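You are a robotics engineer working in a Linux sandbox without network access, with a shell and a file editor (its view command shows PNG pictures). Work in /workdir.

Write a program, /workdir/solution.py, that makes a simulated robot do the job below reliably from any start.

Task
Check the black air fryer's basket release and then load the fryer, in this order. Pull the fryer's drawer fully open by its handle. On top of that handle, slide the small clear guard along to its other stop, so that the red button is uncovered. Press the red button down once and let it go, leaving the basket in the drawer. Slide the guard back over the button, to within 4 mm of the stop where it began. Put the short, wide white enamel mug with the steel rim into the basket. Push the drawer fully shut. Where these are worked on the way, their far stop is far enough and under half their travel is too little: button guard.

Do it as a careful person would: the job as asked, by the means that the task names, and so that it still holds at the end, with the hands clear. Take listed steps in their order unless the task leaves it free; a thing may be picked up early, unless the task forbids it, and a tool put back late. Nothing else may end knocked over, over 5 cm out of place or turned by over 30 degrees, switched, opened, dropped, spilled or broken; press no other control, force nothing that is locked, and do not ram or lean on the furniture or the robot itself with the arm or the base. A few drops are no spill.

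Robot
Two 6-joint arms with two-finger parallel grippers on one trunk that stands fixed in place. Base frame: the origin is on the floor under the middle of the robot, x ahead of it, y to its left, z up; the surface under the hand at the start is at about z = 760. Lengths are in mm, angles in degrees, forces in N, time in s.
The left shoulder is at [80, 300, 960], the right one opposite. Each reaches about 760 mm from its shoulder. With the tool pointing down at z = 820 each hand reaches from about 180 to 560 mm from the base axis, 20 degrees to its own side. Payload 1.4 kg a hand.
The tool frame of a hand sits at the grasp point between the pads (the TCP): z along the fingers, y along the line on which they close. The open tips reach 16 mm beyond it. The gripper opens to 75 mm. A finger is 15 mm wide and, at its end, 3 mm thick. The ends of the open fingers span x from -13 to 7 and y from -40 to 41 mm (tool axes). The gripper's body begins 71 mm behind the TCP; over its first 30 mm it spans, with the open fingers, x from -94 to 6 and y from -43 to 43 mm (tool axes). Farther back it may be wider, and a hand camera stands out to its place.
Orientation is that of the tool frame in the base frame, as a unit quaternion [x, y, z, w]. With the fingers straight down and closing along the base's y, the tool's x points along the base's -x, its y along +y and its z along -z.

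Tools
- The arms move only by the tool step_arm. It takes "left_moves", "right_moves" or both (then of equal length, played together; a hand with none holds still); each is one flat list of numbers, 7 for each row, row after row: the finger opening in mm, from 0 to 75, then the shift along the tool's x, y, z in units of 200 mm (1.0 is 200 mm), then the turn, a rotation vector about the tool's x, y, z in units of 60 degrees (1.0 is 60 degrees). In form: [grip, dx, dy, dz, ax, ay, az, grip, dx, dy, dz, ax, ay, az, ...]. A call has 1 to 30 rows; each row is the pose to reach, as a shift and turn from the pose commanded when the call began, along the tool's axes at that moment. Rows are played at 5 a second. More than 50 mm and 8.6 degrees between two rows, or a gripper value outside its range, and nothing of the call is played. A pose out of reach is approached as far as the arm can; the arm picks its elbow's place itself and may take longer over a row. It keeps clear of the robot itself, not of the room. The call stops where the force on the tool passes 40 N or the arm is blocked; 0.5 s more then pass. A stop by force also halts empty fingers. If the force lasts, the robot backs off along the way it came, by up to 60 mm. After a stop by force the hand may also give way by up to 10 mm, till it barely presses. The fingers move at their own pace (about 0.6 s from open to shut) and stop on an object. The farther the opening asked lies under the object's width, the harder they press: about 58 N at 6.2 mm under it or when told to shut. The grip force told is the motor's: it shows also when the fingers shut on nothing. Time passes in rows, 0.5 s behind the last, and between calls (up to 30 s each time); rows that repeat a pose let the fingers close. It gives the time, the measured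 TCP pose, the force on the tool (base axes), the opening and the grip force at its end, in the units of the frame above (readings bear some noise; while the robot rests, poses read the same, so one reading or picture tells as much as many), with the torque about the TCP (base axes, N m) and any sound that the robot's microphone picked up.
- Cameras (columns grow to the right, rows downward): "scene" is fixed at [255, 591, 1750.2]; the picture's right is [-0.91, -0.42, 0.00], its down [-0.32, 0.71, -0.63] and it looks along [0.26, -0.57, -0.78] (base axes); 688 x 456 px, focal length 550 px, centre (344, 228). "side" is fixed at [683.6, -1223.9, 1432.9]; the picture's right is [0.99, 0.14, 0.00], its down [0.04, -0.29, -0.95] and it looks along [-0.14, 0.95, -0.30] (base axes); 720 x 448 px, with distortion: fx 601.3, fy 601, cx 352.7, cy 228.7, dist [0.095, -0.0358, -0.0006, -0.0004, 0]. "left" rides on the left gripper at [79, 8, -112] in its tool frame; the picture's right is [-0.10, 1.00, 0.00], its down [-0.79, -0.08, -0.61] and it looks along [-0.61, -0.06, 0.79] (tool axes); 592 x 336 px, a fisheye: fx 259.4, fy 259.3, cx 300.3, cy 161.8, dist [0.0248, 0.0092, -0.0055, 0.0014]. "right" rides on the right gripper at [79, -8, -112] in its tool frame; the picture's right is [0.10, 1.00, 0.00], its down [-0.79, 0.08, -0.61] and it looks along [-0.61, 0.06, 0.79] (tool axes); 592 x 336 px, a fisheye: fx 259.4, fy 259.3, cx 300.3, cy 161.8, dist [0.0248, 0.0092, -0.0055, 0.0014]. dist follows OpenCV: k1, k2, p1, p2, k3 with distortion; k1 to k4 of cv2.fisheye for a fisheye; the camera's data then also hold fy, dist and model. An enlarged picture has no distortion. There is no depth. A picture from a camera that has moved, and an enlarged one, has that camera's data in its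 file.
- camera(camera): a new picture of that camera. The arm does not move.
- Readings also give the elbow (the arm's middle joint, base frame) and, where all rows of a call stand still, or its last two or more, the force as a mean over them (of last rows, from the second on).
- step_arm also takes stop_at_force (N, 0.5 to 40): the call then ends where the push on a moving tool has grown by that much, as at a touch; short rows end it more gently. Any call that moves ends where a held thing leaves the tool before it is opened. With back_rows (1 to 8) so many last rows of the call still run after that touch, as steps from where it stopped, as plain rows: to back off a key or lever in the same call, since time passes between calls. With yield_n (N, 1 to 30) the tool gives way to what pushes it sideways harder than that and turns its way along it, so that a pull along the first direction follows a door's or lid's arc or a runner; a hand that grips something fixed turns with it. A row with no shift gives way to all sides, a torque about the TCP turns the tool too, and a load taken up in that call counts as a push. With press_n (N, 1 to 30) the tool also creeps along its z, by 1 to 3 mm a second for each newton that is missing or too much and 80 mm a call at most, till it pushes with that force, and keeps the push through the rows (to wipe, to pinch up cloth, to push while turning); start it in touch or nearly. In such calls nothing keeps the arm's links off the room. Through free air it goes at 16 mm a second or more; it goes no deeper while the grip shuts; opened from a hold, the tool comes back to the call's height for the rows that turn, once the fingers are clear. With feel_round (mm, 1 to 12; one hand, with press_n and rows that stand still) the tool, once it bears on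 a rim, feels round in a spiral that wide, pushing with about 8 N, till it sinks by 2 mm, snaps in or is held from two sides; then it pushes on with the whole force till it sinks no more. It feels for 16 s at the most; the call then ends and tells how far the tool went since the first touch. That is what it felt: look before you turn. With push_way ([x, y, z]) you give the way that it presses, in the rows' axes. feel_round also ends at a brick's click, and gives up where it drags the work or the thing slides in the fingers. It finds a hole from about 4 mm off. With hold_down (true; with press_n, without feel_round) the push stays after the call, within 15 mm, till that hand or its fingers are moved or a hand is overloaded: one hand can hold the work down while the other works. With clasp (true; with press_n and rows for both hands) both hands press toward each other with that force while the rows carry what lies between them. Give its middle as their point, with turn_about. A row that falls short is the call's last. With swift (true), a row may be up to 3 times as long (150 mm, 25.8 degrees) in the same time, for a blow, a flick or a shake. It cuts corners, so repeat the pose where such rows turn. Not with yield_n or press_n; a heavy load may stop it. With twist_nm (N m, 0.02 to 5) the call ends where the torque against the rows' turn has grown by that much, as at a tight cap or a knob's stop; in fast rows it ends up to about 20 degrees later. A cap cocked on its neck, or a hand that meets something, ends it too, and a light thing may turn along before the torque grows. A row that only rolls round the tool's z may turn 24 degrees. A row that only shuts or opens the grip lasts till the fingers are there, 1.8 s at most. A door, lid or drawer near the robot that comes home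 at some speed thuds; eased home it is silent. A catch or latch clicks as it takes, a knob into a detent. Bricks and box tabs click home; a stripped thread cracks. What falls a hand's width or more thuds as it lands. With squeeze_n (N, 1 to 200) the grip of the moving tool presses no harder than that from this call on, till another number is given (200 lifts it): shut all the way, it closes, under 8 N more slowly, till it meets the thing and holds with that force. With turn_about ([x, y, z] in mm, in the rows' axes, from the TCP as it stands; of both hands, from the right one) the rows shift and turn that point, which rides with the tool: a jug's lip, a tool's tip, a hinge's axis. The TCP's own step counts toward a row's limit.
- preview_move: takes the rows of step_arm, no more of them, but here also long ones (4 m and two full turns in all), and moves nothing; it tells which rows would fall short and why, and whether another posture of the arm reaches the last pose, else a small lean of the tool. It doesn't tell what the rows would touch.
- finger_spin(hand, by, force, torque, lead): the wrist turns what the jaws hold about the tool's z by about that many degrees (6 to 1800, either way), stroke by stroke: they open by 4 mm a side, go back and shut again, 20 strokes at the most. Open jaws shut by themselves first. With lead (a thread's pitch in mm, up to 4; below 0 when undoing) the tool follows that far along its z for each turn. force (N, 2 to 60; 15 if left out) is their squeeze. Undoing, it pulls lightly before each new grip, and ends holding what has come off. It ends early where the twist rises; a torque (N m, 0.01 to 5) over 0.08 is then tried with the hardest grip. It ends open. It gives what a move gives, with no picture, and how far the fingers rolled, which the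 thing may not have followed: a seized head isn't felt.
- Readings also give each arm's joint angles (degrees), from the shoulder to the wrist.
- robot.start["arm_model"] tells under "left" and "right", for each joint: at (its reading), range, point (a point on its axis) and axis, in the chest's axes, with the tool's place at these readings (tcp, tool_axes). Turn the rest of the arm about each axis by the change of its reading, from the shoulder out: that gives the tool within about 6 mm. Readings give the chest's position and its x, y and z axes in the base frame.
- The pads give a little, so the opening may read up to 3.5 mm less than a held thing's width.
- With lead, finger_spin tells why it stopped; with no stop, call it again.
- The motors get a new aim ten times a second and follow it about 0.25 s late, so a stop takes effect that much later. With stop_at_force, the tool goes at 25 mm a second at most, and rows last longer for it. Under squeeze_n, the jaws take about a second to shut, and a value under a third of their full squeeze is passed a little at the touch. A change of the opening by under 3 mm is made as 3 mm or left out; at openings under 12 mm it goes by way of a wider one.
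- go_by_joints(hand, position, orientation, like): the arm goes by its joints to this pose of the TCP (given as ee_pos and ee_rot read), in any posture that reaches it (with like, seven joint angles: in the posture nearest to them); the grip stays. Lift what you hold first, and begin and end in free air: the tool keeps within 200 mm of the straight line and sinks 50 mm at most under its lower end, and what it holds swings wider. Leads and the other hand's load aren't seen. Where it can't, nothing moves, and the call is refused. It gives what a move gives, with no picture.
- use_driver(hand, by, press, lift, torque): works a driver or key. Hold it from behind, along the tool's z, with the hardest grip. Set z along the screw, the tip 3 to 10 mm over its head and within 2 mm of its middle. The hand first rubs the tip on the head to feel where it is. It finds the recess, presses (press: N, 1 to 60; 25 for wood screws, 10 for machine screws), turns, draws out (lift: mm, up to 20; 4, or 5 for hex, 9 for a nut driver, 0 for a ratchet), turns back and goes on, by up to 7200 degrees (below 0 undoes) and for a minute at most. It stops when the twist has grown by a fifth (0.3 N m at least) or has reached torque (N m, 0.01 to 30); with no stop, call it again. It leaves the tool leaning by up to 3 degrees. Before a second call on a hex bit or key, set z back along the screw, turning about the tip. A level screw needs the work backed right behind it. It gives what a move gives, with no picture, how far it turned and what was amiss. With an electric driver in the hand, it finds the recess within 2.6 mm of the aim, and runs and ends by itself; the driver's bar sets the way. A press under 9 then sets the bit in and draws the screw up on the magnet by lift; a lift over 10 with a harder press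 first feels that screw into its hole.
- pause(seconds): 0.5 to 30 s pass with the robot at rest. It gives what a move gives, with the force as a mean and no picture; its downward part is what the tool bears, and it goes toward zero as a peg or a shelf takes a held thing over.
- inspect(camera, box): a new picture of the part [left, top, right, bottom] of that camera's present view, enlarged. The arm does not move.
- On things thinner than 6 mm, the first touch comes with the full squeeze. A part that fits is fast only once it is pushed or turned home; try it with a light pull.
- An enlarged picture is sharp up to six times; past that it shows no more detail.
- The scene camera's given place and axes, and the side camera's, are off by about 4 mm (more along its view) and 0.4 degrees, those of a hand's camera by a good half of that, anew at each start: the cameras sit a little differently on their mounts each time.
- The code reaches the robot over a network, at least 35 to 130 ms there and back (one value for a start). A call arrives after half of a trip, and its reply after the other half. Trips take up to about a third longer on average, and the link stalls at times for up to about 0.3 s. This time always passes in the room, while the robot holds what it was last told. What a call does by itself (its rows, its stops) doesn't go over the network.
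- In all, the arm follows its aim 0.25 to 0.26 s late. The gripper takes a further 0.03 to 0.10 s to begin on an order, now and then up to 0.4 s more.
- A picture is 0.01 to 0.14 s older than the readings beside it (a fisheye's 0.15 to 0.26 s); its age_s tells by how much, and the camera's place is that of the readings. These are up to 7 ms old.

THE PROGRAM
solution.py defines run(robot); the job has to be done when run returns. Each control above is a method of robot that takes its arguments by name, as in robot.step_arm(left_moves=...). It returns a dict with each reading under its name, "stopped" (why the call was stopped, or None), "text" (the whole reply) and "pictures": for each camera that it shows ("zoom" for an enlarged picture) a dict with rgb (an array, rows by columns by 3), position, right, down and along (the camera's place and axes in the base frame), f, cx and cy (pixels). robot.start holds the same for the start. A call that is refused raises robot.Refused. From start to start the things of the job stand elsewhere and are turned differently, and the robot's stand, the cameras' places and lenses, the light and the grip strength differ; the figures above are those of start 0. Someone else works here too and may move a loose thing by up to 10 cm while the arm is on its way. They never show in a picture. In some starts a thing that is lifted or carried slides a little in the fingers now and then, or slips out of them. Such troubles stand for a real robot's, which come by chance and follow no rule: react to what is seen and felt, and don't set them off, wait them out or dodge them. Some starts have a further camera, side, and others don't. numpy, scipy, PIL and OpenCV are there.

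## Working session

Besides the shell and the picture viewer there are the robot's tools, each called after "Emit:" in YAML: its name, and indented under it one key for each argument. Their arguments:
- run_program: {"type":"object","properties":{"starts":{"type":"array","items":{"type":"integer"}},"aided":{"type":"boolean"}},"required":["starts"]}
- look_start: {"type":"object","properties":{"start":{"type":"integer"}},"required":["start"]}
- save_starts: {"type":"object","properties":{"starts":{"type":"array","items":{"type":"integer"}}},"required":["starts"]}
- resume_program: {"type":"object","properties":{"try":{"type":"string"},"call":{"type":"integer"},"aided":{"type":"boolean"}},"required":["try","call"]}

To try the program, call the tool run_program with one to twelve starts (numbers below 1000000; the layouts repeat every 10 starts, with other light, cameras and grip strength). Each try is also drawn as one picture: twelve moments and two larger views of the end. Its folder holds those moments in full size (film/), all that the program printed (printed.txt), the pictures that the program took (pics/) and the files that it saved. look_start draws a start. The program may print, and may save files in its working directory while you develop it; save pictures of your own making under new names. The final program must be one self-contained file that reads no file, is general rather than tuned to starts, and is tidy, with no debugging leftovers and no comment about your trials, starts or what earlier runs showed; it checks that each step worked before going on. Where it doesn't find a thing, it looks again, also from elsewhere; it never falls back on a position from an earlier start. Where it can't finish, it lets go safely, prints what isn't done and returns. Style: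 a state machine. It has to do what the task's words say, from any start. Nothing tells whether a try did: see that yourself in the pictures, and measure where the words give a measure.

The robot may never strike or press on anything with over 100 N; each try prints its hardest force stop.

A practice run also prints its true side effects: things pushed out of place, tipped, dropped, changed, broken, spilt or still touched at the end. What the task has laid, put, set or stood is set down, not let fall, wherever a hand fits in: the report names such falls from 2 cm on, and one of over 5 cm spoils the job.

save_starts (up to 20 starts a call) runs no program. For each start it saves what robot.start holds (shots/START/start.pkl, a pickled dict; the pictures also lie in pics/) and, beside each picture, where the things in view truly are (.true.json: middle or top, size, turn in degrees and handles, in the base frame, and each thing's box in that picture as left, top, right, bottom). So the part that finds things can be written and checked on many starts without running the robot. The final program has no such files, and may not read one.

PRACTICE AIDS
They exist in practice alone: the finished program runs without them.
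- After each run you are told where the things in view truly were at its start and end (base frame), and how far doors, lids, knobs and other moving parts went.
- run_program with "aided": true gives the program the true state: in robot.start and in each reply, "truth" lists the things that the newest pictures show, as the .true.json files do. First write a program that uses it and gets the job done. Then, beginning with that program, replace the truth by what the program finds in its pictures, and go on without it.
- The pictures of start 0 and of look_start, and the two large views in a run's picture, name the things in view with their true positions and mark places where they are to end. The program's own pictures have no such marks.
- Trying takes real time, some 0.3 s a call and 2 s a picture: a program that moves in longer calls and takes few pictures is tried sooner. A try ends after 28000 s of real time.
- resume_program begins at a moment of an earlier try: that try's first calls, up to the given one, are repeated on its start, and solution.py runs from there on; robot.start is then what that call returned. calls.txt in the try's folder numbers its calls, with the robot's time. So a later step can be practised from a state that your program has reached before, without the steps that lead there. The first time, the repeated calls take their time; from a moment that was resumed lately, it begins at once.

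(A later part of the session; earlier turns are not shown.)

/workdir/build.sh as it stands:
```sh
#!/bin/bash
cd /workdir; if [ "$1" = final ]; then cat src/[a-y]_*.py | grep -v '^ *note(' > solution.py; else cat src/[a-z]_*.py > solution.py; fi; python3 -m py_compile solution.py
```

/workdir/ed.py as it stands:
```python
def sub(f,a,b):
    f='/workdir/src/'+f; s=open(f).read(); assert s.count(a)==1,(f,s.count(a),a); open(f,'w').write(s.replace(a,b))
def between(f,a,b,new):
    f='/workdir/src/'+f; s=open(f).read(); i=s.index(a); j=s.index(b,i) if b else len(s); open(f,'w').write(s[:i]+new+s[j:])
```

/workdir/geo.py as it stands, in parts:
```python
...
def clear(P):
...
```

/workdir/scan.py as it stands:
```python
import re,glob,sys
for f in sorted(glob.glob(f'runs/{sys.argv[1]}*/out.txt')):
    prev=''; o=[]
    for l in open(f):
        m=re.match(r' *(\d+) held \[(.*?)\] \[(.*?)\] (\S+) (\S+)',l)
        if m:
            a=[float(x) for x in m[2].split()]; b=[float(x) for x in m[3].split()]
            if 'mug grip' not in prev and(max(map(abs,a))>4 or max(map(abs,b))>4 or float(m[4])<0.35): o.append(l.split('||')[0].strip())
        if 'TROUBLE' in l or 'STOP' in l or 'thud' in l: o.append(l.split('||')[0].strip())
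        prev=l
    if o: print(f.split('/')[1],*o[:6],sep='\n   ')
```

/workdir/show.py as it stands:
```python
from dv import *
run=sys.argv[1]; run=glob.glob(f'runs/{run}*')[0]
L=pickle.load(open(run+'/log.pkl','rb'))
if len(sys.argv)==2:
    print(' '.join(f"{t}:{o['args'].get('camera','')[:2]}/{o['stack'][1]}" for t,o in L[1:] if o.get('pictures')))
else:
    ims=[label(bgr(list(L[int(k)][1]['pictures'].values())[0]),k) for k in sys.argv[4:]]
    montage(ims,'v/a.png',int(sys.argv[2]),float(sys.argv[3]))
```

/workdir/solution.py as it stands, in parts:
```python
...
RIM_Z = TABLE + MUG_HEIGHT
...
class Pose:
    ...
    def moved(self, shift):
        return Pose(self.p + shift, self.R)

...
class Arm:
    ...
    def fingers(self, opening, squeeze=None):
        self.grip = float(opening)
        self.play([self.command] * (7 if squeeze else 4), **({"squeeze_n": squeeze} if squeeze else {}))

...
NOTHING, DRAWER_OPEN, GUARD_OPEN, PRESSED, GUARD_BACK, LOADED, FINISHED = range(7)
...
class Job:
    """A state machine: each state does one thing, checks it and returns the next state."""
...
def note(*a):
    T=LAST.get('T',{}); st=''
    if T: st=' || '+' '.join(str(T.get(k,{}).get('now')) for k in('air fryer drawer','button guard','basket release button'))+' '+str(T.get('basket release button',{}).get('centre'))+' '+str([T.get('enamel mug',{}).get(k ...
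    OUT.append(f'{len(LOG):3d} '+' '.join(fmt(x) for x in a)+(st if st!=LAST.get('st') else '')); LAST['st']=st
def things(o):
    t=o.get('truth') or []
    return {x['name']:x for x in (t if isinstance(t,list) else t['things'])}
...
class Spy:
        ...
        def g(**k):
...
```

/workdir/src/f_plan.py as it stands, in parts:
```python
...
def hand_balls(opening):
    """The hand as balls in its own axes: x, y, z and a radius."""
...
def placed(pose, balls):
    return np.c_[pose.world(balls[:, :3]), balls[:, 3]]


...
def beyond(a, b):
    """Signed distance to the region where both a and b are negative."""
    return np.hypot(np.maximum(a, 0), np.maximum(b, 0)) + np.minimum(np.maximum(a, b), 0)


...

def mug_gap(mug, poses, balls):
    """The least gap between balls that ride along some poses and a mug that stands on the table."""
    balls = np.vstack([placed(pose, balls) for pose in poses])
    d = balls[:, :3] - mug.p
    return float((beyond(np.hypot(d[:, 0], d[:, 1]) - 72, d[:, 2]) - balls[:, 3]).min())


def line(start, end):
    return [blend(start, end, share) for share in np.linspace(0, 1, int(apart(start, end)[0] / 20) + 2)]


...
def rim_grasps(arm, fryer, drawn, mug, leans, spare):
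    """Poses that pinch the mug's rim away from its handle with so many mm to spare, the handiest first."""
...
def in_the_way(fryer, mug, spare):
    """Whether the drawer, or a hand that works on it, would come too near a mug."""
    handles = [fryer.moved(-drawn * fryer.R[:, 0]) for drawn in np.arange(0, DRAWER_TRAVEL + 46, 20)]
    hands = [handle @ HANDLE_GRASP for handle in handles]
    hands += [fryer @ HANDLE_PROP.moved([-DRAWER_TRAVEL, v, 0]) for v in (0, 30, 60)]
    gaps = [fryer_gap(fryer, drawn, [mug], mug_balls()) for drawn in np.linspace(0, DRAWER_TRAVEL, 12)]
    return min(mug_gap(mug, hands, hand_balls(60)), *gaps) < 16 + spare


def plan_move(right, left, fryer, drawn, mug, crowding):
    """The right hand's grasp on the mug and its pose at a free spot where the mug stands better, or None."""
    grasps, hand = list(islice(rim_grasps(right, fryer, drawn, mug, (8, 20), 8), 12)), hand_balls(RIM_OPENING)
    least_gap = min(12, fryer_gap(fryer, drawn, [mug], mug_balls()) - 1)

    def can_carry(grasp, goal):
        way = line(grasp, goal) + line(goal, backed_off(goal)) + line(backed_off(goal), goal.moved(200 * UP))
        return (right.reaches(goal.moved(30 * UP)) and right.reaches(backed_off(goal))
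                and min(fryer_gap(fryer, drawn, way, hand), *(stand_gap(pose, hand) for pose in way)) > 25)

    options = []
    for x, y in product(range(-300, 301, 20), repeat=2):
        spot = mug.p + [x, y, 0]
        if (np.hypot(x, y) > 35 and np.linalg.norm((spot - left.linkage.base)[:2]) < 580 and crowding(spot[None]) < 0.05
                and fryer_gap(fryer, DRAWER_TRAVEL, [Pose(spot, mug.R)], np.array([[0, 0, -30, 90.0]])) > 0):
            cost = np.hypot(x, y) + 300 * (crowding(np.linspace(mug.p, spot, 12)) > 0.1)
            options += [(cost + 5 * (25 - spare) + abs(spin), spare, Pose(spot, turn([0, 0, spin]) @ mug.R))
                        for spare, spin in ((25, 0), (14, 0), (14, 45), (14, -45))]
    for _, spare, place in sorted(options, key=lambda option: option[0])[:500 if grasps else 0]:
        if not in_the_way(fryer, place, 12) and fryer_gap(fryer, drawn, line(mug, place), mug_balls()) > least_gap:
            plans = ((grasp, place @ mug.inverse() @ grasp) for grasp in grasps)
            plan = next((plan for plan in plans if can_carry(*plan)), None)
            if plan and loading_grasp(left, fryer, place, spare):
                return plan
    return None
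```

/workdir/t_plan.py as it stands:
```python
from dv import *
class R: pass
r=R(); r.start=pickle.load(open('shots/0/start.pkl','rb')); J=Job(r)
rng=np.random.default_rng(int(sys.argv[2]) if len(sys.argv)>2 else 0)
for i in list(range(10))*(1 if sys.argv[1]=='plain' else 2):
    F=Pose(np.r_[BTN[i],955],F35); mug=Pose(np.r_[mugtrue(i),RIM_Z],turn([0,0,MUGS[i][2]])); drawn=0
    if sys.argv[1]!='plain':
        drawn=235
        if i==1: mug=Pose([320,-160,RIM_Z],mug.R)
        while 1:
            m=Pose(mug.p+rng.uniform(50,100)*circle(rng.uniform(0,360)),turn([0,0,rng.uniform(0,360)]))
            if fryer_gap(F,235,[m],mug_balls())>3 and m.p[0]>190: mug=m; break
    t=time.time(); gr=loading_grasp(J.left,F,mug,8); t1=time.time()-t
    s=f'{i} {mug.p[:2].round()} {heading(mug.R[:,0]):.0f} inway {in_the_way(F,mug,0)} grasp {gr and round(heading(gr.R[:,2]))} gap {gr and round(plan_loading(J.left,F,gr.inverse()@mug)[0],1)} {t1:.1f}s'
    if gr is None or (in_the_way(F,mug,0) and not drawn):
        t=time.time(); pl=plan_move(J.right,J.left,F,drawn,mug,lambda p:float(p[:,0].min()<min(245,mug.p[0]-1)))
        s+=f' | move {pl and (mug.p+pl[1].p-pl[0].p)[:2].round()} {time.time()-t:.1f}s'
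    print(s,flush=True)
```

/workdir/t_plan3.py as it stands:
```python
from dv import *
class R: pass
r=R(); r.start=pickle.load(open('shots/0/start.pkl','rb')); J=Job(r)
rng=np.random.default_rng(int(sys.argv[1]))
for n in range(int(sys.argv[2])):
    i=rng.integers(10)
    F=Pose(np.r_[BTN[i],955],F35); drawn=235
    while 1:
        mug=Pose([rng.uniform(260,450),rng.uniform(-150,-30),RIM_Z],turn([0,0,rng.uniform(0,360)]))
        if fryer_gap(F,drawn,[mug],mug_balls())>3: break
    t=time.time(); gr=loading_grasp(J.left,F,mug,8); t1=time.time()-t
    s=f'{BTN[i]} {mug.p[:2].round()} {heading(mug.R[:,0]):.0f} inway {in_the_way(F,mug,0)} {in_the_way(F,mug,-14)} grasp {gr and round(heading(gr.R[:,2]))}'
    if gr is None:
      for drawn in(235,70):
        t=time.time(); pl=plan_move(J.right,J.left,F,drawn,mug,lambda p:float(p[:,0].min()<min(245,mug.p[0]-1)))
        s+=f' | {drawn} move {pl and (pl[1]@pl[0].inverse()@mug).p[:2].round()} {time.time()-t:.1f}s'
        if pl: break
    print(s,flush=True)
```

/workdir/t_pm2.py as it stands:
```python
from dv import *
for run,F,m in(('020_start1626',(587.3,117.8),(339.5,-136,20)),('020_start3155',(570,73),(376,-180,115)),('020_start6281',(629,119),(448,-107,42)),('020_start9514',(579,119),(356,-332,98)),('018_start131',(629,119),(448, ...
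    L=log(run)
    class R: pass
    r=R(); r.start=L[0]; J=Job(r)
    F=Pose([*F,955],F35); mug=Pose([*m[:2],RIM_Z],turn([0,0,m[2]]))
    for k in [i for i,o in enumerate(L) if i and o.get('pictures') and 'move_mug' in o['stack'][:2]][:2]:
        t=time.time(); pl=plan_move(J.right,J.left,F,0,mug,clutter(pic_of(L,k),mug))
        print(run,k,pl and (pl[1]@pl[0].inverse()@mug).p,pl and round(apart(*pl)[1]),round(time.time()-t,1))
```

```bash
cd /workdir && python3 - <<'E'
from ed import *
between('f_plan.py','def mug_gap(','def line(','''def mug_gap(mug, radius, poses, balls):
    """The least gap between balls that ride along some poses and the room within a radius of a standing mug."""
    balls = np.vstack([placed(pose, balls) for pose in poses])
    d = balls[:, :3] - mug.p
    return float((beyond(np.hypot(d[:, 0], d[:, 1]) - radius, d[:, 2]) - balls[:, 3]).min())


''')
sub('f_plan.py','''    return min(mug_gap(mug, hands, hand_balls(60)), *gaps) < 16 + spare''','''    return mug_gap(mug, 72 + spare, hands, hand_balls(60)) < 16 or min(gaps) < 15 + spare''')
E
python3 t_plan3.py 1 14 > v/p1.txt & python3 t_plan3.py 2 14 | grep ', 69\]'; wait; grep ', 69\]' v/p1.txt | cut -c1-140; python3 t_plan.py plain > v/p1.txt & python3 t_pm2.py; wait; cat v/p1.txt
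```

```text
[629, 69] [289. -98.] -119 inway False False grasp -100
[579, 69] [ 280. -137.] 73 inway False False grasp None | 235 move [ 300. -217.] 1.9s
[579, 69] [ 359. -124.] 36 inway True False grasp None | 235 move None 0.2s | 70 move [ 319. -204.] 1.0s
[579, 69] [ 297. -129.] 65 inway False False grasp None | 235 move [ 277. -169.] 2.4s
[629, 69] [ 375. -136.] 7 inway False False grasp None | 235 move None 0.3s | 70 move [ 315. -176.] 4.6s
[579, 69] [319. -99.] -62 inway False False grasp None | 235 move None 0.2s | 70 move [ 299. -179.] 1.9s
[629, 69] [352. -32.] -14 inway True True grasp None | 235 move [ 292. -112.] 3.9s
[579, 69] [296. -54.] 69 inway True True grasp None | 235 move [316. 146.] 2.9s
[579, 69] [275. -47.] -50 inway True True grasp None | 235 move [ 275. -167.] 3.0s
020_start1626 16 [ 339.5 -176.   836.5] 0 1.4
020_start1626 17 [ 339.5 -176.   836.5] 0 1.4
020_start3155 15 [ 296.  -180.   836.5] 0 0.9
020_start6281 14 [ 388.  -167.   836.5] 0 0.7
020_start9514 16 None None 0.1
020_start9514 17 [ 316.  -212.   836.5] 0 0.5
018_start131 13 [ 388.  -167.   836.5] 0 0.7
0 [ 273. -223.] -27 inway False grasp -48 gap 15.6 4.5s
1 [ 448. -107.] 42 inway True grasp None gap None 0.4s | move [ 388. -167.] 0.7s
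2 [ 283. -216.] -98 inway False grasp -77 gap 18.3 3.1s
3 [ 319. -229.] 35 inway False grasp -84 gap 10.5 0.7s
4 [ 356. -332.] 98 inway False grasp None gap None 0.1s | move [ 316. -212.] 0.5s
5 [ 387. -188.] 117 inway False grasp None gap None 0.2s | move [ 307. -188.] 1.0s
6 [ 329. -136.] 21 inway False grasp -28 gap 14.4 2.9s
7 [ 413. -167.] -108 inway False grasp None gap None 0.2s | move [ 373. -167.] 0.6s
8 [ 255. -172.] 146 inway False grasp -68 gap 10.5 2.4s
9 [ 406. -158.] -159 inway False grasp -43 gap 10.5 2.0s
```

```bash
cd /workdir && python3 - <<'E'
from ed import *
sub('f_plan.py','''    least_gap = min(''','''    if not grasps:
        return None
    least_gap = min(''')
sub('f_plan.py','[:500 if grasps else 0]:','[:500]:')
E
cat > zz_scen.py <<'E'

# ---- dev only: test the recovery paths by making mishaps of my own
SC={}
def layout(start):
    c=things(start)['enamel mug']['centre']
    M=[(286,-230),(459,-97),(281,-230),(331,-221),(354,-318),(380,-175),(343,-131),(409,-181),(243,-164),(392,-163)]
    return int(np.argmin([np.hypot(c[0]-x,c[1]-y) for x,y in M]))
_plan_move=plan_move
def plan_move(right,left,fryer,drawn,mug,crowding):
    if SC.get('put') is not None and not SC.get('done'):
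        SC['done']=1; g=next(rim_grasps(right,fryer,drawn,mug,(8,),8)); return g,g.moved(np.r_[SC['put'],RIM_Z]-mug.p)
    return _plan_move(right,left,fryer,drawn,mug,crowding)
_find=Job.find_mug
def find_mug(self):
    r=_find(self)
    if SC.get('put') is not None and self.progress==NOTHING: return self.open_drawer if SC.get('done') else self.move_mug
    return r
Job.find_mug=find_mug
_held=Job.sight_held
def sight_held(self,arm):
    if arm is self.left:
        SC['n']=SC.get('n',0)+1
        if SC['n']==SC.get('drop'):
            note('DROP'); arm.fingers(14); arm.fingers(0,squeeze=200)
        if SC['n']==SC.get('slide'):
            note('SLIDE'); arm.fingers(0,squeeze=SC['sq']); arm.fingers(0,squeeze=200)
    return _held(self,arm)
Job.sight_held=sight_held
_run2=run
def run(robot):
    SC.clear(); SC.update(SCEN.get(layout(robot.start),{})); _run2(robot)
E
./build.sh && cat zz_scen.py >> solution.py && cat >> solution.py <<'E'
SCEN={3:dict(put=[362,-100]),0:dict(put=[218,-200]),2:dict(drop=2),6:dict(drop=3),9:dict(drop=4),8:dict(slide=3,sq=3)}
E
python3 -m py_compile solution.py
```

```text
(no output)
```

Emit:
run_program:
  starts: [203,200,202,206,209,208]
  aided: true

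```text
start 203: the program ran to its end; ended at 385 s after 337 calls; force stops 0; side effects: none; picture: runs/021_start203/film.png
truly, at the start (base frame, mm): air fryer drawer middle [646.0, 165.0, 864.0], slid to 0.0 (shut 0.0, open 235.0); button guard middle [578.0, 118.0, 956.0], slid to 0.0 (shut 0.0, open 22.0); basket release button middle [579.0, 119.0, 950.0], slid to -0.0 (shut 0.0, open 5.0); enamel mug middle [331.0, -221.0, 799.0], turned 35.0 degrees; butcher paper sheet middle [540.0, -366.0, 760.0], its own corners [[522.0, -217.0, 760.0], [420.0, -456.0, 761.0], [559.0, -515.0, 761.0], [660.0, -276.0, 760.0]], 100% lying open; tape dispenser middle [584.0, 438.0, 801.0], turned 43.0 degrees; tape drum middle [597.0, 450.0, 825.0], turned to -0.0 degrees (shut 0.0, open 360.0); narrow heat tape roll middle [595.0, 453.0, 824.0], turned 43.0 degrees; tumbler lid middle [542.0, -62.0, 768.0], turned -70.0 degrees; seam tape middle [675.0, -185.0, 806.0], turned -55.0 degrees; air fryer timer dial middle [633.0, 156.0, 1045.0], turned to 0.0 degrees (shut 0.0, open 300.0); steel tumbler middle [689.0, -131.0, 802.0], turned -63.0 degrees; air fryer middle [713.0, 212.0, 912.0], turned -145.0 degrees; tumbler transfer paper middle [695.0, -133.0, 806.0], its own corners [[634.0, -183.0, 838.0], [650.0, -201.0, 806.0], [781.0, -128.0, 812.0], [763.0, -106.0, 839.0]], 30% lying open; green silicone wrap hook bar middle [725.0, -266.0, 764.0], turned 95.0 degrees; air fryer temperature dial middle [677.0, 185.0, 1066.0], turned to 0.0 degrees (shut 0.0, open 240.0)
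truly, at the end (base frame, mm): air fryer drawer middle [646.0, 165.0, 864.0], slid to 0.0 (shut 0.0, open 235.0); button guard middle [578.0, 117.0, 956.0], slid to 0.0 (shut 0.0, open 22.0); basket release button middle [579.0, 118.0, 950.0], slid to -0.0 (shut 0.0, open 5.0); enamel mug middle [722.0, 230.0, 847.0], turned 48.0 degrees; air fryer basket top [710.0, 210.0, 807.0], turned -145.0 degrees; air fryer timer dial middle [633.0, 156.0, 1045.0], turned to 0.0 degrees (shut 0.0, open 300.0); tape drum middle [597.0, 450.0, 825.0], turned to -0.0 degrees (shut 0.0, open 360.0); narrow heat tape roll middle [595.0, 453.0, 824.0], turned 43.0 degrees; basket catch middle [619.0, 146.0, 941.0], slid to -0.0 (shut 0.0, open 12.0); tape dispenser middle [584.0, 438.0, 801.0], turned 43.0 degrees; air fryer temperature dial middle [677.0, 185.0, 1066.0], turned to 0.0 degrees (shut 0.0, open 240.0); oven glove middle [292.0, 621.0, 774.0], turned -86.0 degrees; butcher paper sheet middle [540.0, -366.0, 760.0], its own corners [[522.0, -217.0, 760.0], [420.0, -456.0, 761.0], [559.0, -515.0, 761.0], [660.0, -276.0, 760.0]], 100% lying open; air fryer middle [712.0, 212.0, 912.0], turned -145.0 degrees; trivet middle [580.0, -620.0, 769.0], turned -85.0 degrees; fryer basket middle [710.0, 210.0, 866.0], turned -145.0 degrees
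truly, parts that move: air fryer drawer slides from 0 (shut) to 235 (open) mm: 0 at the start, 0 to 235 on the way, 0 at the end; button guard slides from 0 (shut) to 22 (open) mm: 0 at the start, 0 to 22 on the way, 0 at the end; basket release button slides from 0 (shut) to 5 (open) mm: -0 at the start, -0 to 5 on the way, -0 at the end; tape drum turns from 0 (shut) to 360 (open) degrees: -0 at the start, -0 to -0 on the way, -0 at the end; air fryer timer dial turns from 0 (shut) to 300 (open) degrees: 0 at the start, 0 to 0 on the way, 0 at the end; air fryer temperature dial turns from 0 (shut) to 240 (open) degrees: 0 at the start, 0 to 0 on the way, 0 at the end; basket catch slides from 0 (shut) to 12 (open) mm: -0 at the start, -0 to 12.5 on the way, -0 at the end; green silicone wrap hasp turns from 0 (shut) to -80 (open) degrees: 128 at the start, 128 to 128 on the way, 128 at the end
move_mug: the mug is no longer where it was seen

start 200: the program ran to its end; ended at 506 s after 406 calls; force stops 0; side effects: none; picture: runs/021_start200/film.png
truly, at the start (base frame, mm): air fryer drawer middle [696.0, 115.0, 864.0], slid to 0.0 (shut 0.0, open 235.0); button guard middle [628.0, 68.0, 956.0], slid to 0.0 (shut 0.0, open 22.0); basket release button middle [629.0, 69.0, 950.0], slid to -0.0 (shut 0.0, open 5.0); enamel mug middle [286.0, -230.0, 799.0], turned -27.0 degrees; butcher paper sheet middle [590.0, -416.0, 760.0], its own corners [[572.0, -267.0, 760.0], [470.0, -506.0, 761.0], [609.0, -565.0, 761.0], [710.0, -326.0, 760.0]], 100% lying open; tape dispenser middle [634.0, 388.0, 801.0], turned 43.0 degrees; narrow heat tape roll middle [645.0, 403.0, 824.0], turned 43.0 degrees; tape drum middle [647.0, 400.0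, 825.0], turned to -0.0 degrees (shut 0.0, open 360.0); tumbler lid middle [592.0, -112.0, 768.0], turned -70.0 degrees; oven glove middle [342.0, 571.0, 774.0], turned -86.0 degrees; seam tape middle [725.0, -235.0, 806.0], turned -55.0 degrees; steel tumbler middle [739.0, -181.0, 802.0], turned -63.0 degrees; tumbler transfer paper middle [745.0, -183.0, 806.0], its own corners [[684.0, -233.0, 838.0], [700.0, -251.0, 806.0], [831.0, -178.0, 812.0], [813.0, -156.0, 839.0]], 30% lying open; air fryer timer dial middle [683.0, 106.0, 1045.0], turned to 0.0 degrees (shut 0.0, open 300.0); fryer basket middle [760.0, 160.0, 866.0], turned -145.0 degrees; green silicone wrap hook bar middle [775.0, -316.0, 764.0], turned 95.0 degrees
truly, at the end (base frame, mm): air fryer drawer middle [696.0, 115.0, 864.0], slid to 0.0 (shut 0.0, open 235.0); button guard middle [628.0, 68.0, 956.0], slid to 0.0 (shut 0.0, open 22.0); basket release button middle [629.0, 68.0, 950.0], slid to -0.0 (shut 0.0, open 5.0); enamel mug middle [746.0, 152.0, 847.0], turned -38.0 degrees; air fryer basket top [760.0, 160.0, 807.0], turned -145.0 degrees; oven glove middle [342.0, 571.0, 774.0], turned -86.0 degrees; narrow heat tape roll middle [645.0, 403.0, 824.0], turned 43.0 degrees; tape drum middle [647.0, 400.0, 825.0], turned to -0.0 degrees (shut 0.0, open 360.0); tape dispenser middle [634.0, 388.0, 801.0], turned 43.0 degrees; air fryer timer dial middle [683.0, 106.0, 1045.0], turned to 0.0 degrees (shut 0.0, open 300.0); basket catch middle [669.0, 97.0, 941.0], slid to -0.0 (shut 0.0, open 12.0); butcher paper sheet middle [590.0, -416.0, 760.0], its own corners [[572.0, -267.0, 760.0], [470.0, -506.0, 761.0], [609.0, -565.0, 761.0], [710.0, -326.0, 760.0]], 100% lying open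; air fryer temperature dial middle [727.0, 135.0, 1066.0], turned to 0.0 degrees (shut 0.0, open 240.0)
truly, parts that move: air fryer drawer slides from 0 (shut) to 235 (open) mm: 0 at the start, 0 to 235 on the way, 0 at the end; button guard slides from 0 (shut) to 22 (open) mm: 0 at the start, 0 to 22 on the way, 0 at the end; basket release button slides from 0 (shut) to 5 (open) mm: -0 at the start, -0 to 5 on the way, -0 at the end; tape drum turns from 0 (shut) to 360 (open) degrees: -0 at the start, -0 to -0 on the way, -0 at the end; air fryer timer dial turns from 0 (shut) to 300 (open) degrees: 0 at the start, 0 to 0 on the way, 0 at the end; air fryer temperature dial turns from 0 (shut) to 240 (open) degrees: 0 at the start, 0 to 0 on the way, 0 at the end; green silicone wrap hasp turns from 0 (shut) to -80 (open) degrees: 128 at the start, 128 to 128 on the way, 128 at the end; basket catch slides from 0 (shut) to 12 (open) mm: -0 at the start, -0 to 12.5 on the way, -0 at the end
take_mug: the mug is no longer where it was seen
take_mug: the mug is no longer where it was seen
take_mug: the mug is no longer where it was seen
take_mug: the mug is no longer where it was seen

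start 202: the program ran to its end; ended at 414 s after 339 calls; force stops 0; side effects: none; picture: runs/021_start202/film.png
truly, at the start (base frame, mm): air fryer drawer middle [696.0, 215.0, 864.0], slid to 0.0 (shut 0.0, open 235.0); button guard middle [628.0, 168.0, 956.0], slid to 0.0 (shut 0.0, open 22.0); basket release button middle [629.0, 169.0, 950.0], slid to -0.0 (shut 0.0, open 5.0); enamel mug middle [281.0, -230.0, 799.0], turned -98.0 degrees; butcher paper sheet middle [590.0, -316.0, 760.0], its own corners [[572.0, -167.0, 760.0], [470.0, -406.0, 761.0], [609.0, -465.0, 761.0], [710.0, -226.0, 760.0]], 100% lying open; tape dispenser middle [634.0, 488.0, 801.0], turned 43.0 degrees; tape drum middle [647.0, 500.0, 825.0], turned to -0.0 degrees (shut 0.0, open 360.0); narrow heat tape roll middle [645.0, 503.0, 824.0], turned 43.0 degrees; air fryer timer dial middle [683.0, 206.0, 1045.0], turned to 0.0 degrees (shut 0.0, open 300.0); tumbler lid middle [592.0, -12.0, 768.0], turned -70.0 degrees; seam tape middle [725.0, -135.0, 806.0], turned -55.0 degrees; trivet middle [630.0, -570.0, 769.0], turned -85.0 degrees; air fryer middle [763.0, 262.0, 912.0], turned -145.0 degrees; air fryer temperature dial middle [727.0, 235.0, 1066.0], turned to 0.0 degrees (shut 0.0, open 240.0); oven glove middle [342.0, 671.0, 774.0], turned -86.0 degrees; steel tumbler middle [739.0, -81.0, 802.0], turned -63.0 degrees
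truly, at the end (base frame, mm): air fryer drawer middle [696.0, 215.0, 864.0], slid to 0.0 (shut 0.0, open 235.0); button guard middle [628.0, 168.0, 956.0], slid to 0.0 (shut 0.0, open 22.0); basket release button middle [629.0, 168.0, 950.0], slid to -0.0 (shut 0.0, open 5.0); enamel mug middle [733.0, 257.0, 847.0], turned -83.0 degrees; air fryer basket top [760.0, 260.0, 807.0], turned -145.0 degrees; air fryer timer dial middle [683.0, 206.0, 1045.0], turned to 0.0 degrees (shut 0.0, open 300.0); basket catch middle [670.0, 197.0, 941.0], slid to -0.0 (shut 0.0, open 12.0); air fryer temperature dial middle [727.0, 235.0, 1066.0], turned to 0.0 degrees (shut 0.0, open 240.0); tape drum middle [647.0, 500.0, 825.0], turned to -0.0 degrees (shut 0.0, open 360.0); narrow heat tape roll middle [645.0, 503.0, 824.0], turned 43.0 degrees; tape dispenser middle [634.0, 488.0, 801.0], turned 43.0 degrees; oven glove middle [342.0, 671.0, 774.0], turned -86.0 degrees
truly, parts that move: air fryer drawer slides from 0 (shut) to 235 (open) mm: 0 at the start, 0 to 235 on the way, 0 at the end; button guard slides from 0 (shut) to 22 (open) mm: 0 at the start, 0 to 22 on the way, 0 at the end; basket release button slides from 0 (shut) to 5 (open) mm: -0 at the start, -0 to 5 on the way, -0 at the end; tape drum turns from 0 (shut) to 360 (open) degrees: -0 at the start, -0 to -0 on the way, -0 at the end; air fryer timer dial turns from 0 (shut) to 300 (open) degrees: 0 at the start, 0 to 0 on the way, 0 at the end; air fryer temperature dial turns from 0 (shut) to 240 (open) degrees: 0 at the start, 0 to 0 on the way, 0 at the end; green silicone wrap hasp turns from 0 (shut) to -80 (open) degrees: 128 at the start, 128 to 128 on the way, 128 at the end; basket catch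 slides from 0 (shut) to 12 (open) mm: -0 at the start, -0 to 12.5 on the way, -0 at the end
load_mug: the left arm was stopped: stopped in row 6 (left hand): the held thing left the tool; the commanded pose is now the measured one

start 206: the program ran to its end; ended at 413 s after 368 calls; force stops 0; side effects: none; picture: runs/021_start206/film.png
truly, at the start (base frame, mm): air fryer drawer middle [646.0, 165.0, 864.0], slid to 0.0 (shut 0.0, open 235.0); button guard middle [578.0, 118.0, 956.0], slid to 0.0 (shut 0.0, open 22.0); basket release button middle [579.0, 119.0, 950.0], slid to -0.0 (shut 0.0, open 5.0); enamel mug middle [343.0, -131.0, 799.0], turned 21.0 degrees; butcher paper sheet middle [540.0, -366.0, 760.0], its own corners [[522.0, -217.0, 760.0], [420.0, -456.0, 761.0], [559.0, -515.0, 761.0], [660.0, -276.0, 760.0]], 100% lying open; tape dispenser middle [584.0, 438.0, 801.0], turned 43.0 degrees; tape drum middle [597.0, 450.0, 825.0], turned to -0.0 degrees (shut 0.0, open 360.0); narrow heat tape roll middle [595.0, 453.0, 824.0], turned 43.0 degrees; tumbler lid middle [542.0, -62.0, 768.0], turned -70.0 degrees; air fryer timer dial middle [633.0, 156.0, 1045.0], turned to 0.0 degrees (shut 0.0, open 300.0); fryer basket middle [710.0, 210.0, 866.0], turned -145.0 degrees; steel tumbler middle [689.0, -131.0, 802.0], turned -63.0 degrees; air fryer middle [713.0, 212.0, 912.0], turned -145.0 degrees; green silicone wrap hook bar middle [725.0, -266.0, 764.0], turned 95.0 degrees; tumbler transfer paper middle [695.0, -133.0, 806.0], its own corners [[634.0, -183.0, 838.0], [650.0, -201.0, 806.0], [781.0, -128.0, 812.0], [763.0, -106.0, 839.0]], 30% lying open; air fryer temperature dial middle [677.0, 185.0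, 1066.0], turned to 0.0 degrees (shut 0.0, open 240.0)
truly, at the end (base frame, mm): air fryer drawer middle [646.0, 165.0, 864.0], slid to 0.0 (shut 0.0, open 235.0); button guard middle [578.0, 118.0, 956.0], slid to 0.0 (shut 0.0, open 22.0); basket release button middle [579.0, 119.0, 950.0], slid to -0.0 (shut 0.0, open 5.0); enamel mug middle [723.0, 233.0, 847.0], turned 11.0 degrees; air fryer basket top [710.0, 210.0, 807.0], turned -145.0 degrees; air fryer timer dial middle [633.0, 156.0, 1045.0], turned to 0.0 degrees (shut 0.0, open 300.0); tape drum middle [597.0, 450.0, 825.0], turned to -0.0 degrees (shut 0.0, open 360.0); narrow heat tape roll middle [595.0, 453.0, 824.0], turned 43.0 degrees; basket catch middle [619.0, 147.0, 941.0], slid to -0.0 (shut 0.0, open 12.0); tape dispenser middle [584.0, 438.0, 801.0], turned 43.0 degrees; air fryer temperature dial middle [677.0, 185.0, 1066.0], turned to 0.0 degrees (shut 0.0, open 240.0); oven glove middle [292.0, 621.0, 774.0], turned -86.0 degrees; butcher paper sheet middle [537.0, -370.0, 760.0], its own corners [[518.0, -221.0, 760.0], [418.0, -461.0, 761.0], [557.0, -518.0, 761.0], [657.0, -278.0, 760.0]], 100% lying open; air fryer middle [713.0, 212.0, 912.0], turned -145.0 degrees; trivet middle [580.0, -620.0, 769.0], turned -85.0 degrees; fryer basket middle [710.0, 210.0, 866.0], turned -145.0 degrees
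truly, parts that move: air fryer drawer slides from 0 (shut) to 235 (open) mm: 0 at the start, 0 to 235 on the way, 0 at the end; button guard slides from 0 (shut) to 22 (open) mm: 0 at the start, 0 to 22 on the way, 0 at the end; basket release button slides from 0 (shut) to 5 (open) mm: -0 at the start, -0 to 5 on the way, -0 at the end; tape drum turns from 0 (shut) to 360 (open) degrees: -0 at the start, -0 to -0 on the way, -0 at the end; air fryer timer dial turns from 0 (shut) to 300 (open) degrees: 0 at the start, 0 to 0 on the way, 0 at the end; air fryer temperature dial turns from 0 (shut) to 240 (open) degrees: 0 at the start, 0 to 0 on the way, 0 at the end; green silicone wrap hasp turns from 0 (shut) to -80 (open) degrees: 128 at the start, 128 to 128 on the way, 128 at the end; basket catch slides from 0 (shut) to 12 (open) mm: -0 at the start, -0 to 12.5 on the way, -0 at the end
load_mug: the mug has slipped out of the fingers

start 209: the program ran to its end; ended at 309 s after 274 calls; force stops 0; side effects: enamel mug was dropped, not set down; enamel mug was let fall 17 cm into its place; picture: runs/021_start209/film.png
truly, at the start (base frame, mm): air fryer drawer middle [696.0, 215.0, 864.0], slid to 0.0 (shut 0.0, open 235.0); button guard middle [628.0, 168.0, 956.0], slid to 0.0 (shut 0.0, open 22.0); basket release button middle [629.0, 169.0, 950.0], slid to -0.0 (shut 0.0, open 5.0); enamel mug middle [392.0, -163.0, 799.0], turned -159.0 degrees; butcher paper sheet middle [590.0, -316.0, 760.0], its own corners [[572.0, -167.0, 760.0], [470.0, -406.0, 761.0], [609.0, -465.0, 761.0], [710.0, -226.0, 760.0]], 100% lying open; tape dispenser middle [634.0, 488.0, 801.0], turned 43.0 degrees; tape drum middle [647.0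, 500.0, 825.0], turned to -0.0 degrees (shut 0.0, open 360.0); narrow heat tape roll middle [645.0, 503.0, 824.0], turned 43.0 degrees; air fryer timer dial middle [683.0, 206.0, 1045.0], turned to 0.0 degrees (shut 0.0, open 300.0); tumbler lid middle [592.0, -12.0, 768.0], turned -70.0 degrees; trivet middle [630.0, -570.0, 769.0], turned -85.0 degrees; seam tape middle [725.0, -135.0, 806.0], turned -55.0 degrees; air fryer middle [763.0, 262.0, 912.0], turned -145.0 degrees; air fryer temperature dial middle [727.0, 235.0, 1066.0], turned to 0.0 degrees (shut 0.0, open 240.0); oven glove middle [342.0, 671.0, 774.0], turned -86.0 degrees; steel tumbler middle [739.0, -81.0, 802.0], turned -63.0 degrees
truly, at the end (base frame, mm): air fryer drawer middle [696.0, 215.0, 864.0], slid to 0.1 (shut 0.0, open 235.0); button guard middle [628.0, 168.0, 956.0], slid to 0.0 (shut 0.0, open 22.0); basket release button middle [629.0, 168.0, 950.0], slid to -0.0 (shut 0.0, open 5.0); enamel mug middle [790.0, 238.0, 856.0], turned -73.0 degrees; air fryer basket top [761.0, 260.0, 807.0], turned -144.0 degrees; air fryer timer dial middle [683.0, 206.0, 1045.0], turned to 0.0 degrees (shut 0.0, open 300.0); basket catch middle [669.0, 197.0, 941.0], slid to -0.0 (shut 0.0, open 12.0); air fryer temperature dial middle [727.0, 235.0, 1066.0], turned to 0.0 degrees (shut 0.0, open 240.0); tape drum middle [647.0, 500.0, 825.0], turned to -0.0 degrees (shut 0.0, open 360.0); narrow heat tape roll middle [645.0, 503.0, 824.0], turned 43.0 degrees; tape dispenser middle [634.0, 488.0, 801.0], turned 43.0 degrees; oven glove middle [342.0, 671.0, 774.0], turned -86.0 degrees
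truly, parts that move: air fryer drawer slides from 0 (shut) to 235 (open) mm: 0 at the start, 0 to 235 on the way, 0.1 at the end; button guard slides from 0 (shut) to 22 (open) mm: 0 at the start, 0 to 22 on the way, 0 at the end; basket release button slides from 0 (shut) to 5 (open) mm: -0 at the start, -0 to 5 on the way, -0 at the end; tape drum turns from 0 (shut) to 360 (open) degrees: -0 at the start, -0 to -0 on the way, -0 at the end; air fryer timer dial turns from 0 (shut) to 300 (open) degrees: 0 at the start, 0 to 0 on the way, 0 at the end; air fryer temperature dial turns from 0 (shut) to 240 (open) degrees: 0 at the start, 0 to 0 on the way, 0 at the end; green silicone wrap hasp turns from 0 (shut) to -80 (open) degrees: 128 at the start, 128 to 128 on the way, 128 at the end; basket catch slides from 0 (shut) to 12 (open) mm: -0 at the start, -0 to 12.5 on the way, -0 at the end
load_mug: the mug has slipped out of the fingers

start 208: the program ran to its end; ended at 326 s after 288 calls; force stops 0; side effects: none; picture: runs/021_start208/film.png
truly, at the start (base frame, mm): air fryer drawer middle [646.0, 165.0, 864.0], slid to 0.0 (shut 0.0, open 235.0); button guard middle [578.0, 118.0, 956.0], slid to 0.0 (shut 0.0, open 22.0); basket release button middle [579.0, 119.0, 950.0], slid to -0.0 (shut 0.0, open 5.0); enamel mug middle [243.0, -164.0, 799.0], turned 146.0 degrees; butcher paper sheet middle [540.0, -366.0, 760.0], its own corners [[522.0, -217.0, 760.0], [420.0, -456.0, 761.0], [559.0, -515.0, 761.0], [660.0, -276.0, 760.0]], 100% lying open; tape dispenser middle [584.0, 438.0, 801.0], turned 43.0 degrees; tape drum middle [597.0, 450.0, 825.0], turned to -0.0 degrees (shut 0.0, open 360.0); narrow heat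 tape roll middle [595.0, 453.0, 824.0], turned 43.0 degrees; tumbler lid middle [542.0, -62.0, 768.0], turned -70.0 degrees; seam tape middle [675.0, -185.0, 806.0], turned -55.0 degrees; air fryer timer dial middle [633.0, 156.0, 1045.0], turned to 0.0 degrees (shut 0.0, open 300.0); fryer basket middle [710.0, 210.0, 866.0], turned -145.0 degrees; steel tumbler middle [689.0, -131.0, 802.0], turned -63.0 degrees; air fryer middle [713.0, 212.0, 912.0], turned -145.0 degrees; tumbler transfer paper middle [695.0, -133.0, 806.0], its own corners [[634.0, -183.0, 838.0], [650.0, -201.0, 806.0], [781.0, -128.0, 812.0], [763.0, -106.0, 839.0]], 30% lying open; green silicone wrap hook bar middle [725.0, -266.0, 764.0], turned 95.0 degrees
truly, at the end (base frame, mm): air fryer drawer middle [646.0, 165.0, 864.0], slid to 0.0 (shut 0.0, open 235.0); button guard middle [578.0, 118.0, 956.0], slid to 0.0 (shut 0.0, open 22.0); basket release button middle [579.0, 119.0, 950.0], slid to -0.0 (shut 0.0, open 5.0); enamel mug middle [689.0, 220.0, 847.0], turned 164.0 degrees; air fryer basket top [710.0, 210.0, 807.0], turned -145.0 degrees; air fryer timer dial middle [633.0, 156.0, 1045.0], turned to 0.0 degrees (shut 0.0, open 300.0); tape drum middle [597.0, 450.0, 825.0], turned to -0.0 degrees (shut 0.0, open 360.0); narrow heat tape roll middle [595.0, 453.0, 824.0], turned 43.0 degrees; basket catch middle [620.0, 147.0, 941.0], slid to -0.0 (shut 0.0, open 12.0); tape dispenser middle [584.0, 438.0, 801.0], turned 43.0 degrees; air fryer temperature dial middle [677.0, 185.0, 1066.0], turned to 0.0 degrees (shut 0.0, open 240.0); oven glove middle [292.0, 621.0, 774.0], turned -86.0 degrees; butcher paper sheet middle [540.0, -366.0, 760.0], its own corners [[522.0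, -217.0, 760.0], [420.0, -456.0, 761.0], [559.0, -515.0, 761.0], [660.0, -276.0, 760.0]], 100% lying open; air fryer middle [713.0, 212.0, 912.0], turned -145.0 degrees; fryer basket middle [710.0, 210.0, 866.0], turned -145.0 degrees; trivet middle [580.0, -620.0, 769.0], turned -85.0 degrees
truly, parts that move: air fryer drawer slides from 0 (shut) to 235 (open) mm: 0 at the start, 0 to 235 on the way, 0 at the end; button guard slides from 0 (shut) to 22 (open) mm: 0 at the start, 0 to 22 on the way, 0 at the end; basket release button slides from 0 (shut) to 5 (open) mm: -0 at the start, -0 to 5 on the way, -0 at the end; tape drum turns from 0 (shut) to 360 (open) degrees: -0 at the start, -0 to -0 on the way, -0 at the end; air fryer timer dial turns from 0 (shut) to 300 (open) degrees: 0 at the start, 0 to 0 on the way, 0 at the end; air fryer temperature dial turns from 0 (shut) to 240 (open) degrees: 0 at the start, 0 to 0 on the way, 0 at the end; green silicone wrap hasp turns from 0 (shut) to -80 (open) degrees: 128 at the start, 128 to 128 on the way, 128 at the end; basket catch slides from 0 (shut) to 12 (open) mm: -0 at the start, -0 to 12.5 on the way, -0 at the end
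```

```bash
cd /workdir && for s in 203 200; do echo "--$s"; grep -E 'TROUBLE|== (move|make|take|load|open_d)|rim |move |take |guess' runs/021_start$s/out.txt | sed 's/|| .*\] \[\[/|| /' | cut -c1-130; done; for s in 202 206 209 208; do echo "--$s"; grep -E -A7 'DROP|SLIDE' runs/021_start$s/out.txt | sed 's/|| .*\] \[\[/|| /' | cut -c1-130; done
```

```text
--203
 12 guess [ 321.9 -227.   836.5] 0.97 [ 322.9 -227.5  836.5]
 13 == move_mug
 16 move [ 322.9 -227.5  836.5] [ 333.3 -265.4  824.5] [ 372.4 -137.9  824.5] 15.41
 21 rim right 0.60 [-7.2 -1.   1.8] [ 1.  -0.6  0. ] 0.80
 26 rim right 0.08 [  8.9 -27.7  -7.1] [-0.2 -0.8 -0.1] 0.11 || 255.0, -254.0, 799.0], 0]
 26 TROUBLE the mug is no longer where it was seen
 43 guess [ 245.4 -260.   836.5] 0.92 [ 246.4 -260.5  836.5]
 44 guess [ 246.4 -260.5  836.5] 0.80 [ 247.4 -259.5  836.5]
 45 == open_drawer
209 guess [ 245.4 -260.   836.5] 0.93 [ 246.4 -260.5  836.5]
210 guess [ 246.4 -260.5  836.5] 0.83 [ 247.4 -259.5  836.5]
211 == move_mug
215 move [ 246.4 -260.5  836.5] [ 261.1 -296.9  824.5] [ 301.1 -256.9  824.5] 21.96
220 rim right 0.62 [-6.3 -2.   3.6] [-0.1  0.1 -0. ] 0.83
225 rim right 0.68 [-0.2  0.1 -3.2] [ 0.9 -0.9 -0. ] 0.70
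247 guess [ 296.4 -221.   836.5] 0.96 [ 295.9 -220.   836.5]
248 == take_mug
254 rim left 0.61 [-13.3  11.1   2.1] [-2.8  3.3 -0. ] 0.90
254 take [ 282.6 -208.9  836.5] [ 246.6 -224.7  824.5] -66.37
259 rim left 0.63 [-0.4 -0.2  0.3] [0.6 0.5 0. ] 0.74
268 == load_mug || 303.0, -206.0, 814.0], 1]
--200
 14 guess [ 275.5 -212.1  836.5] 0.91 [ 276.5 -214.1  836.5]
 15 == move_mug
 18 move [ 276.5 -214.1  836.5] [ 262.  -177.6  824.5] [ 203.5 -163.5  824.5] 21.66
 23 rim right 0.65 [-4.7 -6.5  3.3] [-0.7 -2.6 -0. ] 0.83
 27 rim right 0.69 [ 0.8  0.3 -1.9] [ 0.8 -1.   0. ] 0.76
 48 guess [ 218.5 -195.6  836.5] 0.90 [ 221.  -194.6  836.5]
 49 == open_drawer
215 guess [ 218.5 -195.6  836.5] 0.91 [ 221.  -194.6  836.5]
216 == take_mug
222 rim left 0.20 [ -9.    2.9 -30.2] [-1.8  2.7 -0.6] 0.33
222 TROUBLE the mug is no longer where it was seen
241 guess [ 218.5 -195.6  836.5] 0.91 [ 221.  -194.6  836.5]
242 == take_mug
248 rim left 0.18 [-11.9   9.4 -23.7] [-1.2  3.4 -1.2] 0.24
248 TROUBLE the mug is no longer where it was seen
267 guess [ 218.5 -194.1  836.5] 0.86 [ 221.  -194.6  836.5]
268 == take_mug
274 rim left 0.18 [ -9.5   2.5 -29.4] [-2.1  2.8 -0.7] 0.33
274 TROUBLE the mug is no longer where it was seen
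293 guess [ 218.5 -195.6  836.5] 0.91 [ 221.  -194.6  836.5]
294 == take_mug
300 rim left 0.18 [-14.3  13.3 -14.5] [-0.9  3.6 -0.3] 0.22
300 TROUBLE the mug is no longer where it was seen
319 guess [ 218.5 -195.6  836.5] 0.91 [ 221.  -194.6  836.5]
320 == take_mug
326 rim left 0.19 [ -5.9 -13.8   9.7] [-3.2 -2.6 -0. ] 0.81
326 take [ 215.1 -208.4  836.5] [ 241.9 -179.7  824.5] -43.03
332 rim left 0.40 [-3.2 -1.8  0.2] [ 1.2 -0.4  0. ] 0.72
338 == load_mug || 228.0, -204.0, 815.0], 2]
--202
226 DROP
229 held [-11.4  -4.6   7.1] [-2.4  6.1  0. ] 0.10 2.00 [  5.9 -39.3 -18.3] || 282.0, -221.0, 799.0], 1]
230 STOP stopped in row 6 (left hand): the held thing left the tool; the commanded pose is now the measured one || 311.0, -209.0, 
230 TROUBLE the left arm was stopped: stopped in row 6 (left hand): the held thing left the tool; the commanded pose is now the me
230 == recover
240 drawer 235.00 235.00
240 == check_basket
243 pale 0.00
--206
211 DROP || 340.0, -133.0, 1040.0], 17]
212 SOUND heard: thud || 446.0, -478.0, 809.0], 15]
214 held [-14.   25.5  25.6] [ 4.3  2.4 -0. ] 0.12 0.00 [ 12.4  39.3 -41.7] || 461.0, -484.0, 799.0], 0]
214 TROUBLE the mug has slipped out of the fingers
214 == recover
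222 drawer 235.00 235.00
222 == check_basket
225 pale 0.00
--209
227 DROP || 502.0, 129.0, 1036.0], 9]
230 held [-0.5  1.8  1. ] [2.4 0.7 0. ] 0.11 0.00 [ -7.2 -39.3 -11.4] || 598.0, 104.0, 856.0], 89]
230 TROUBLE the mug has slipped out of the fingers
230 == recover
238 drawer 231.96 235.00
238 == check_basket
241 pale 3520.00
243 == shut_drawer
--208
223 SLIDE || 239.0, -163.0, 1040.0], 12]
226 held [ 0.4 -0.3 -1.8] [-0.5  0.1  0. ] 0.58 3.70 [ -3.4 -39.3 -10.2] || 241.0, -163.0, 1040.0], 12]
226 way 11.05 [532.1 117.8 871.3] -43.77 [155.    4.  -73.5]
226 carry 37.24 7.73
228 held [ 0.1 -0.1 -0.6] [-0.2 -0.1  0. ] 0.53 3.70 [ -3.1 -39.3  -9.7] || 452.0, 132.0, 1052.0], 9]
229 basket [  5.   -9.  -13.4] [ 2.9 -3.8 -0. ] 0.46
229 way 11.23 [532.1 117.7 871.8] -43.92 [155.    4.  -73.5]
246 held [-1.2  0.7 -0.4] [1.  0.8 0. ] 0.53 3.70 [ -4.2 -39.3  -8.8] || 497.0, 85.0, 876.0], 3]
```

```bash
cd /workdir && python3 show.py 021_start200 4 0.65 220 221 324 325
```

```text
(no output)
```

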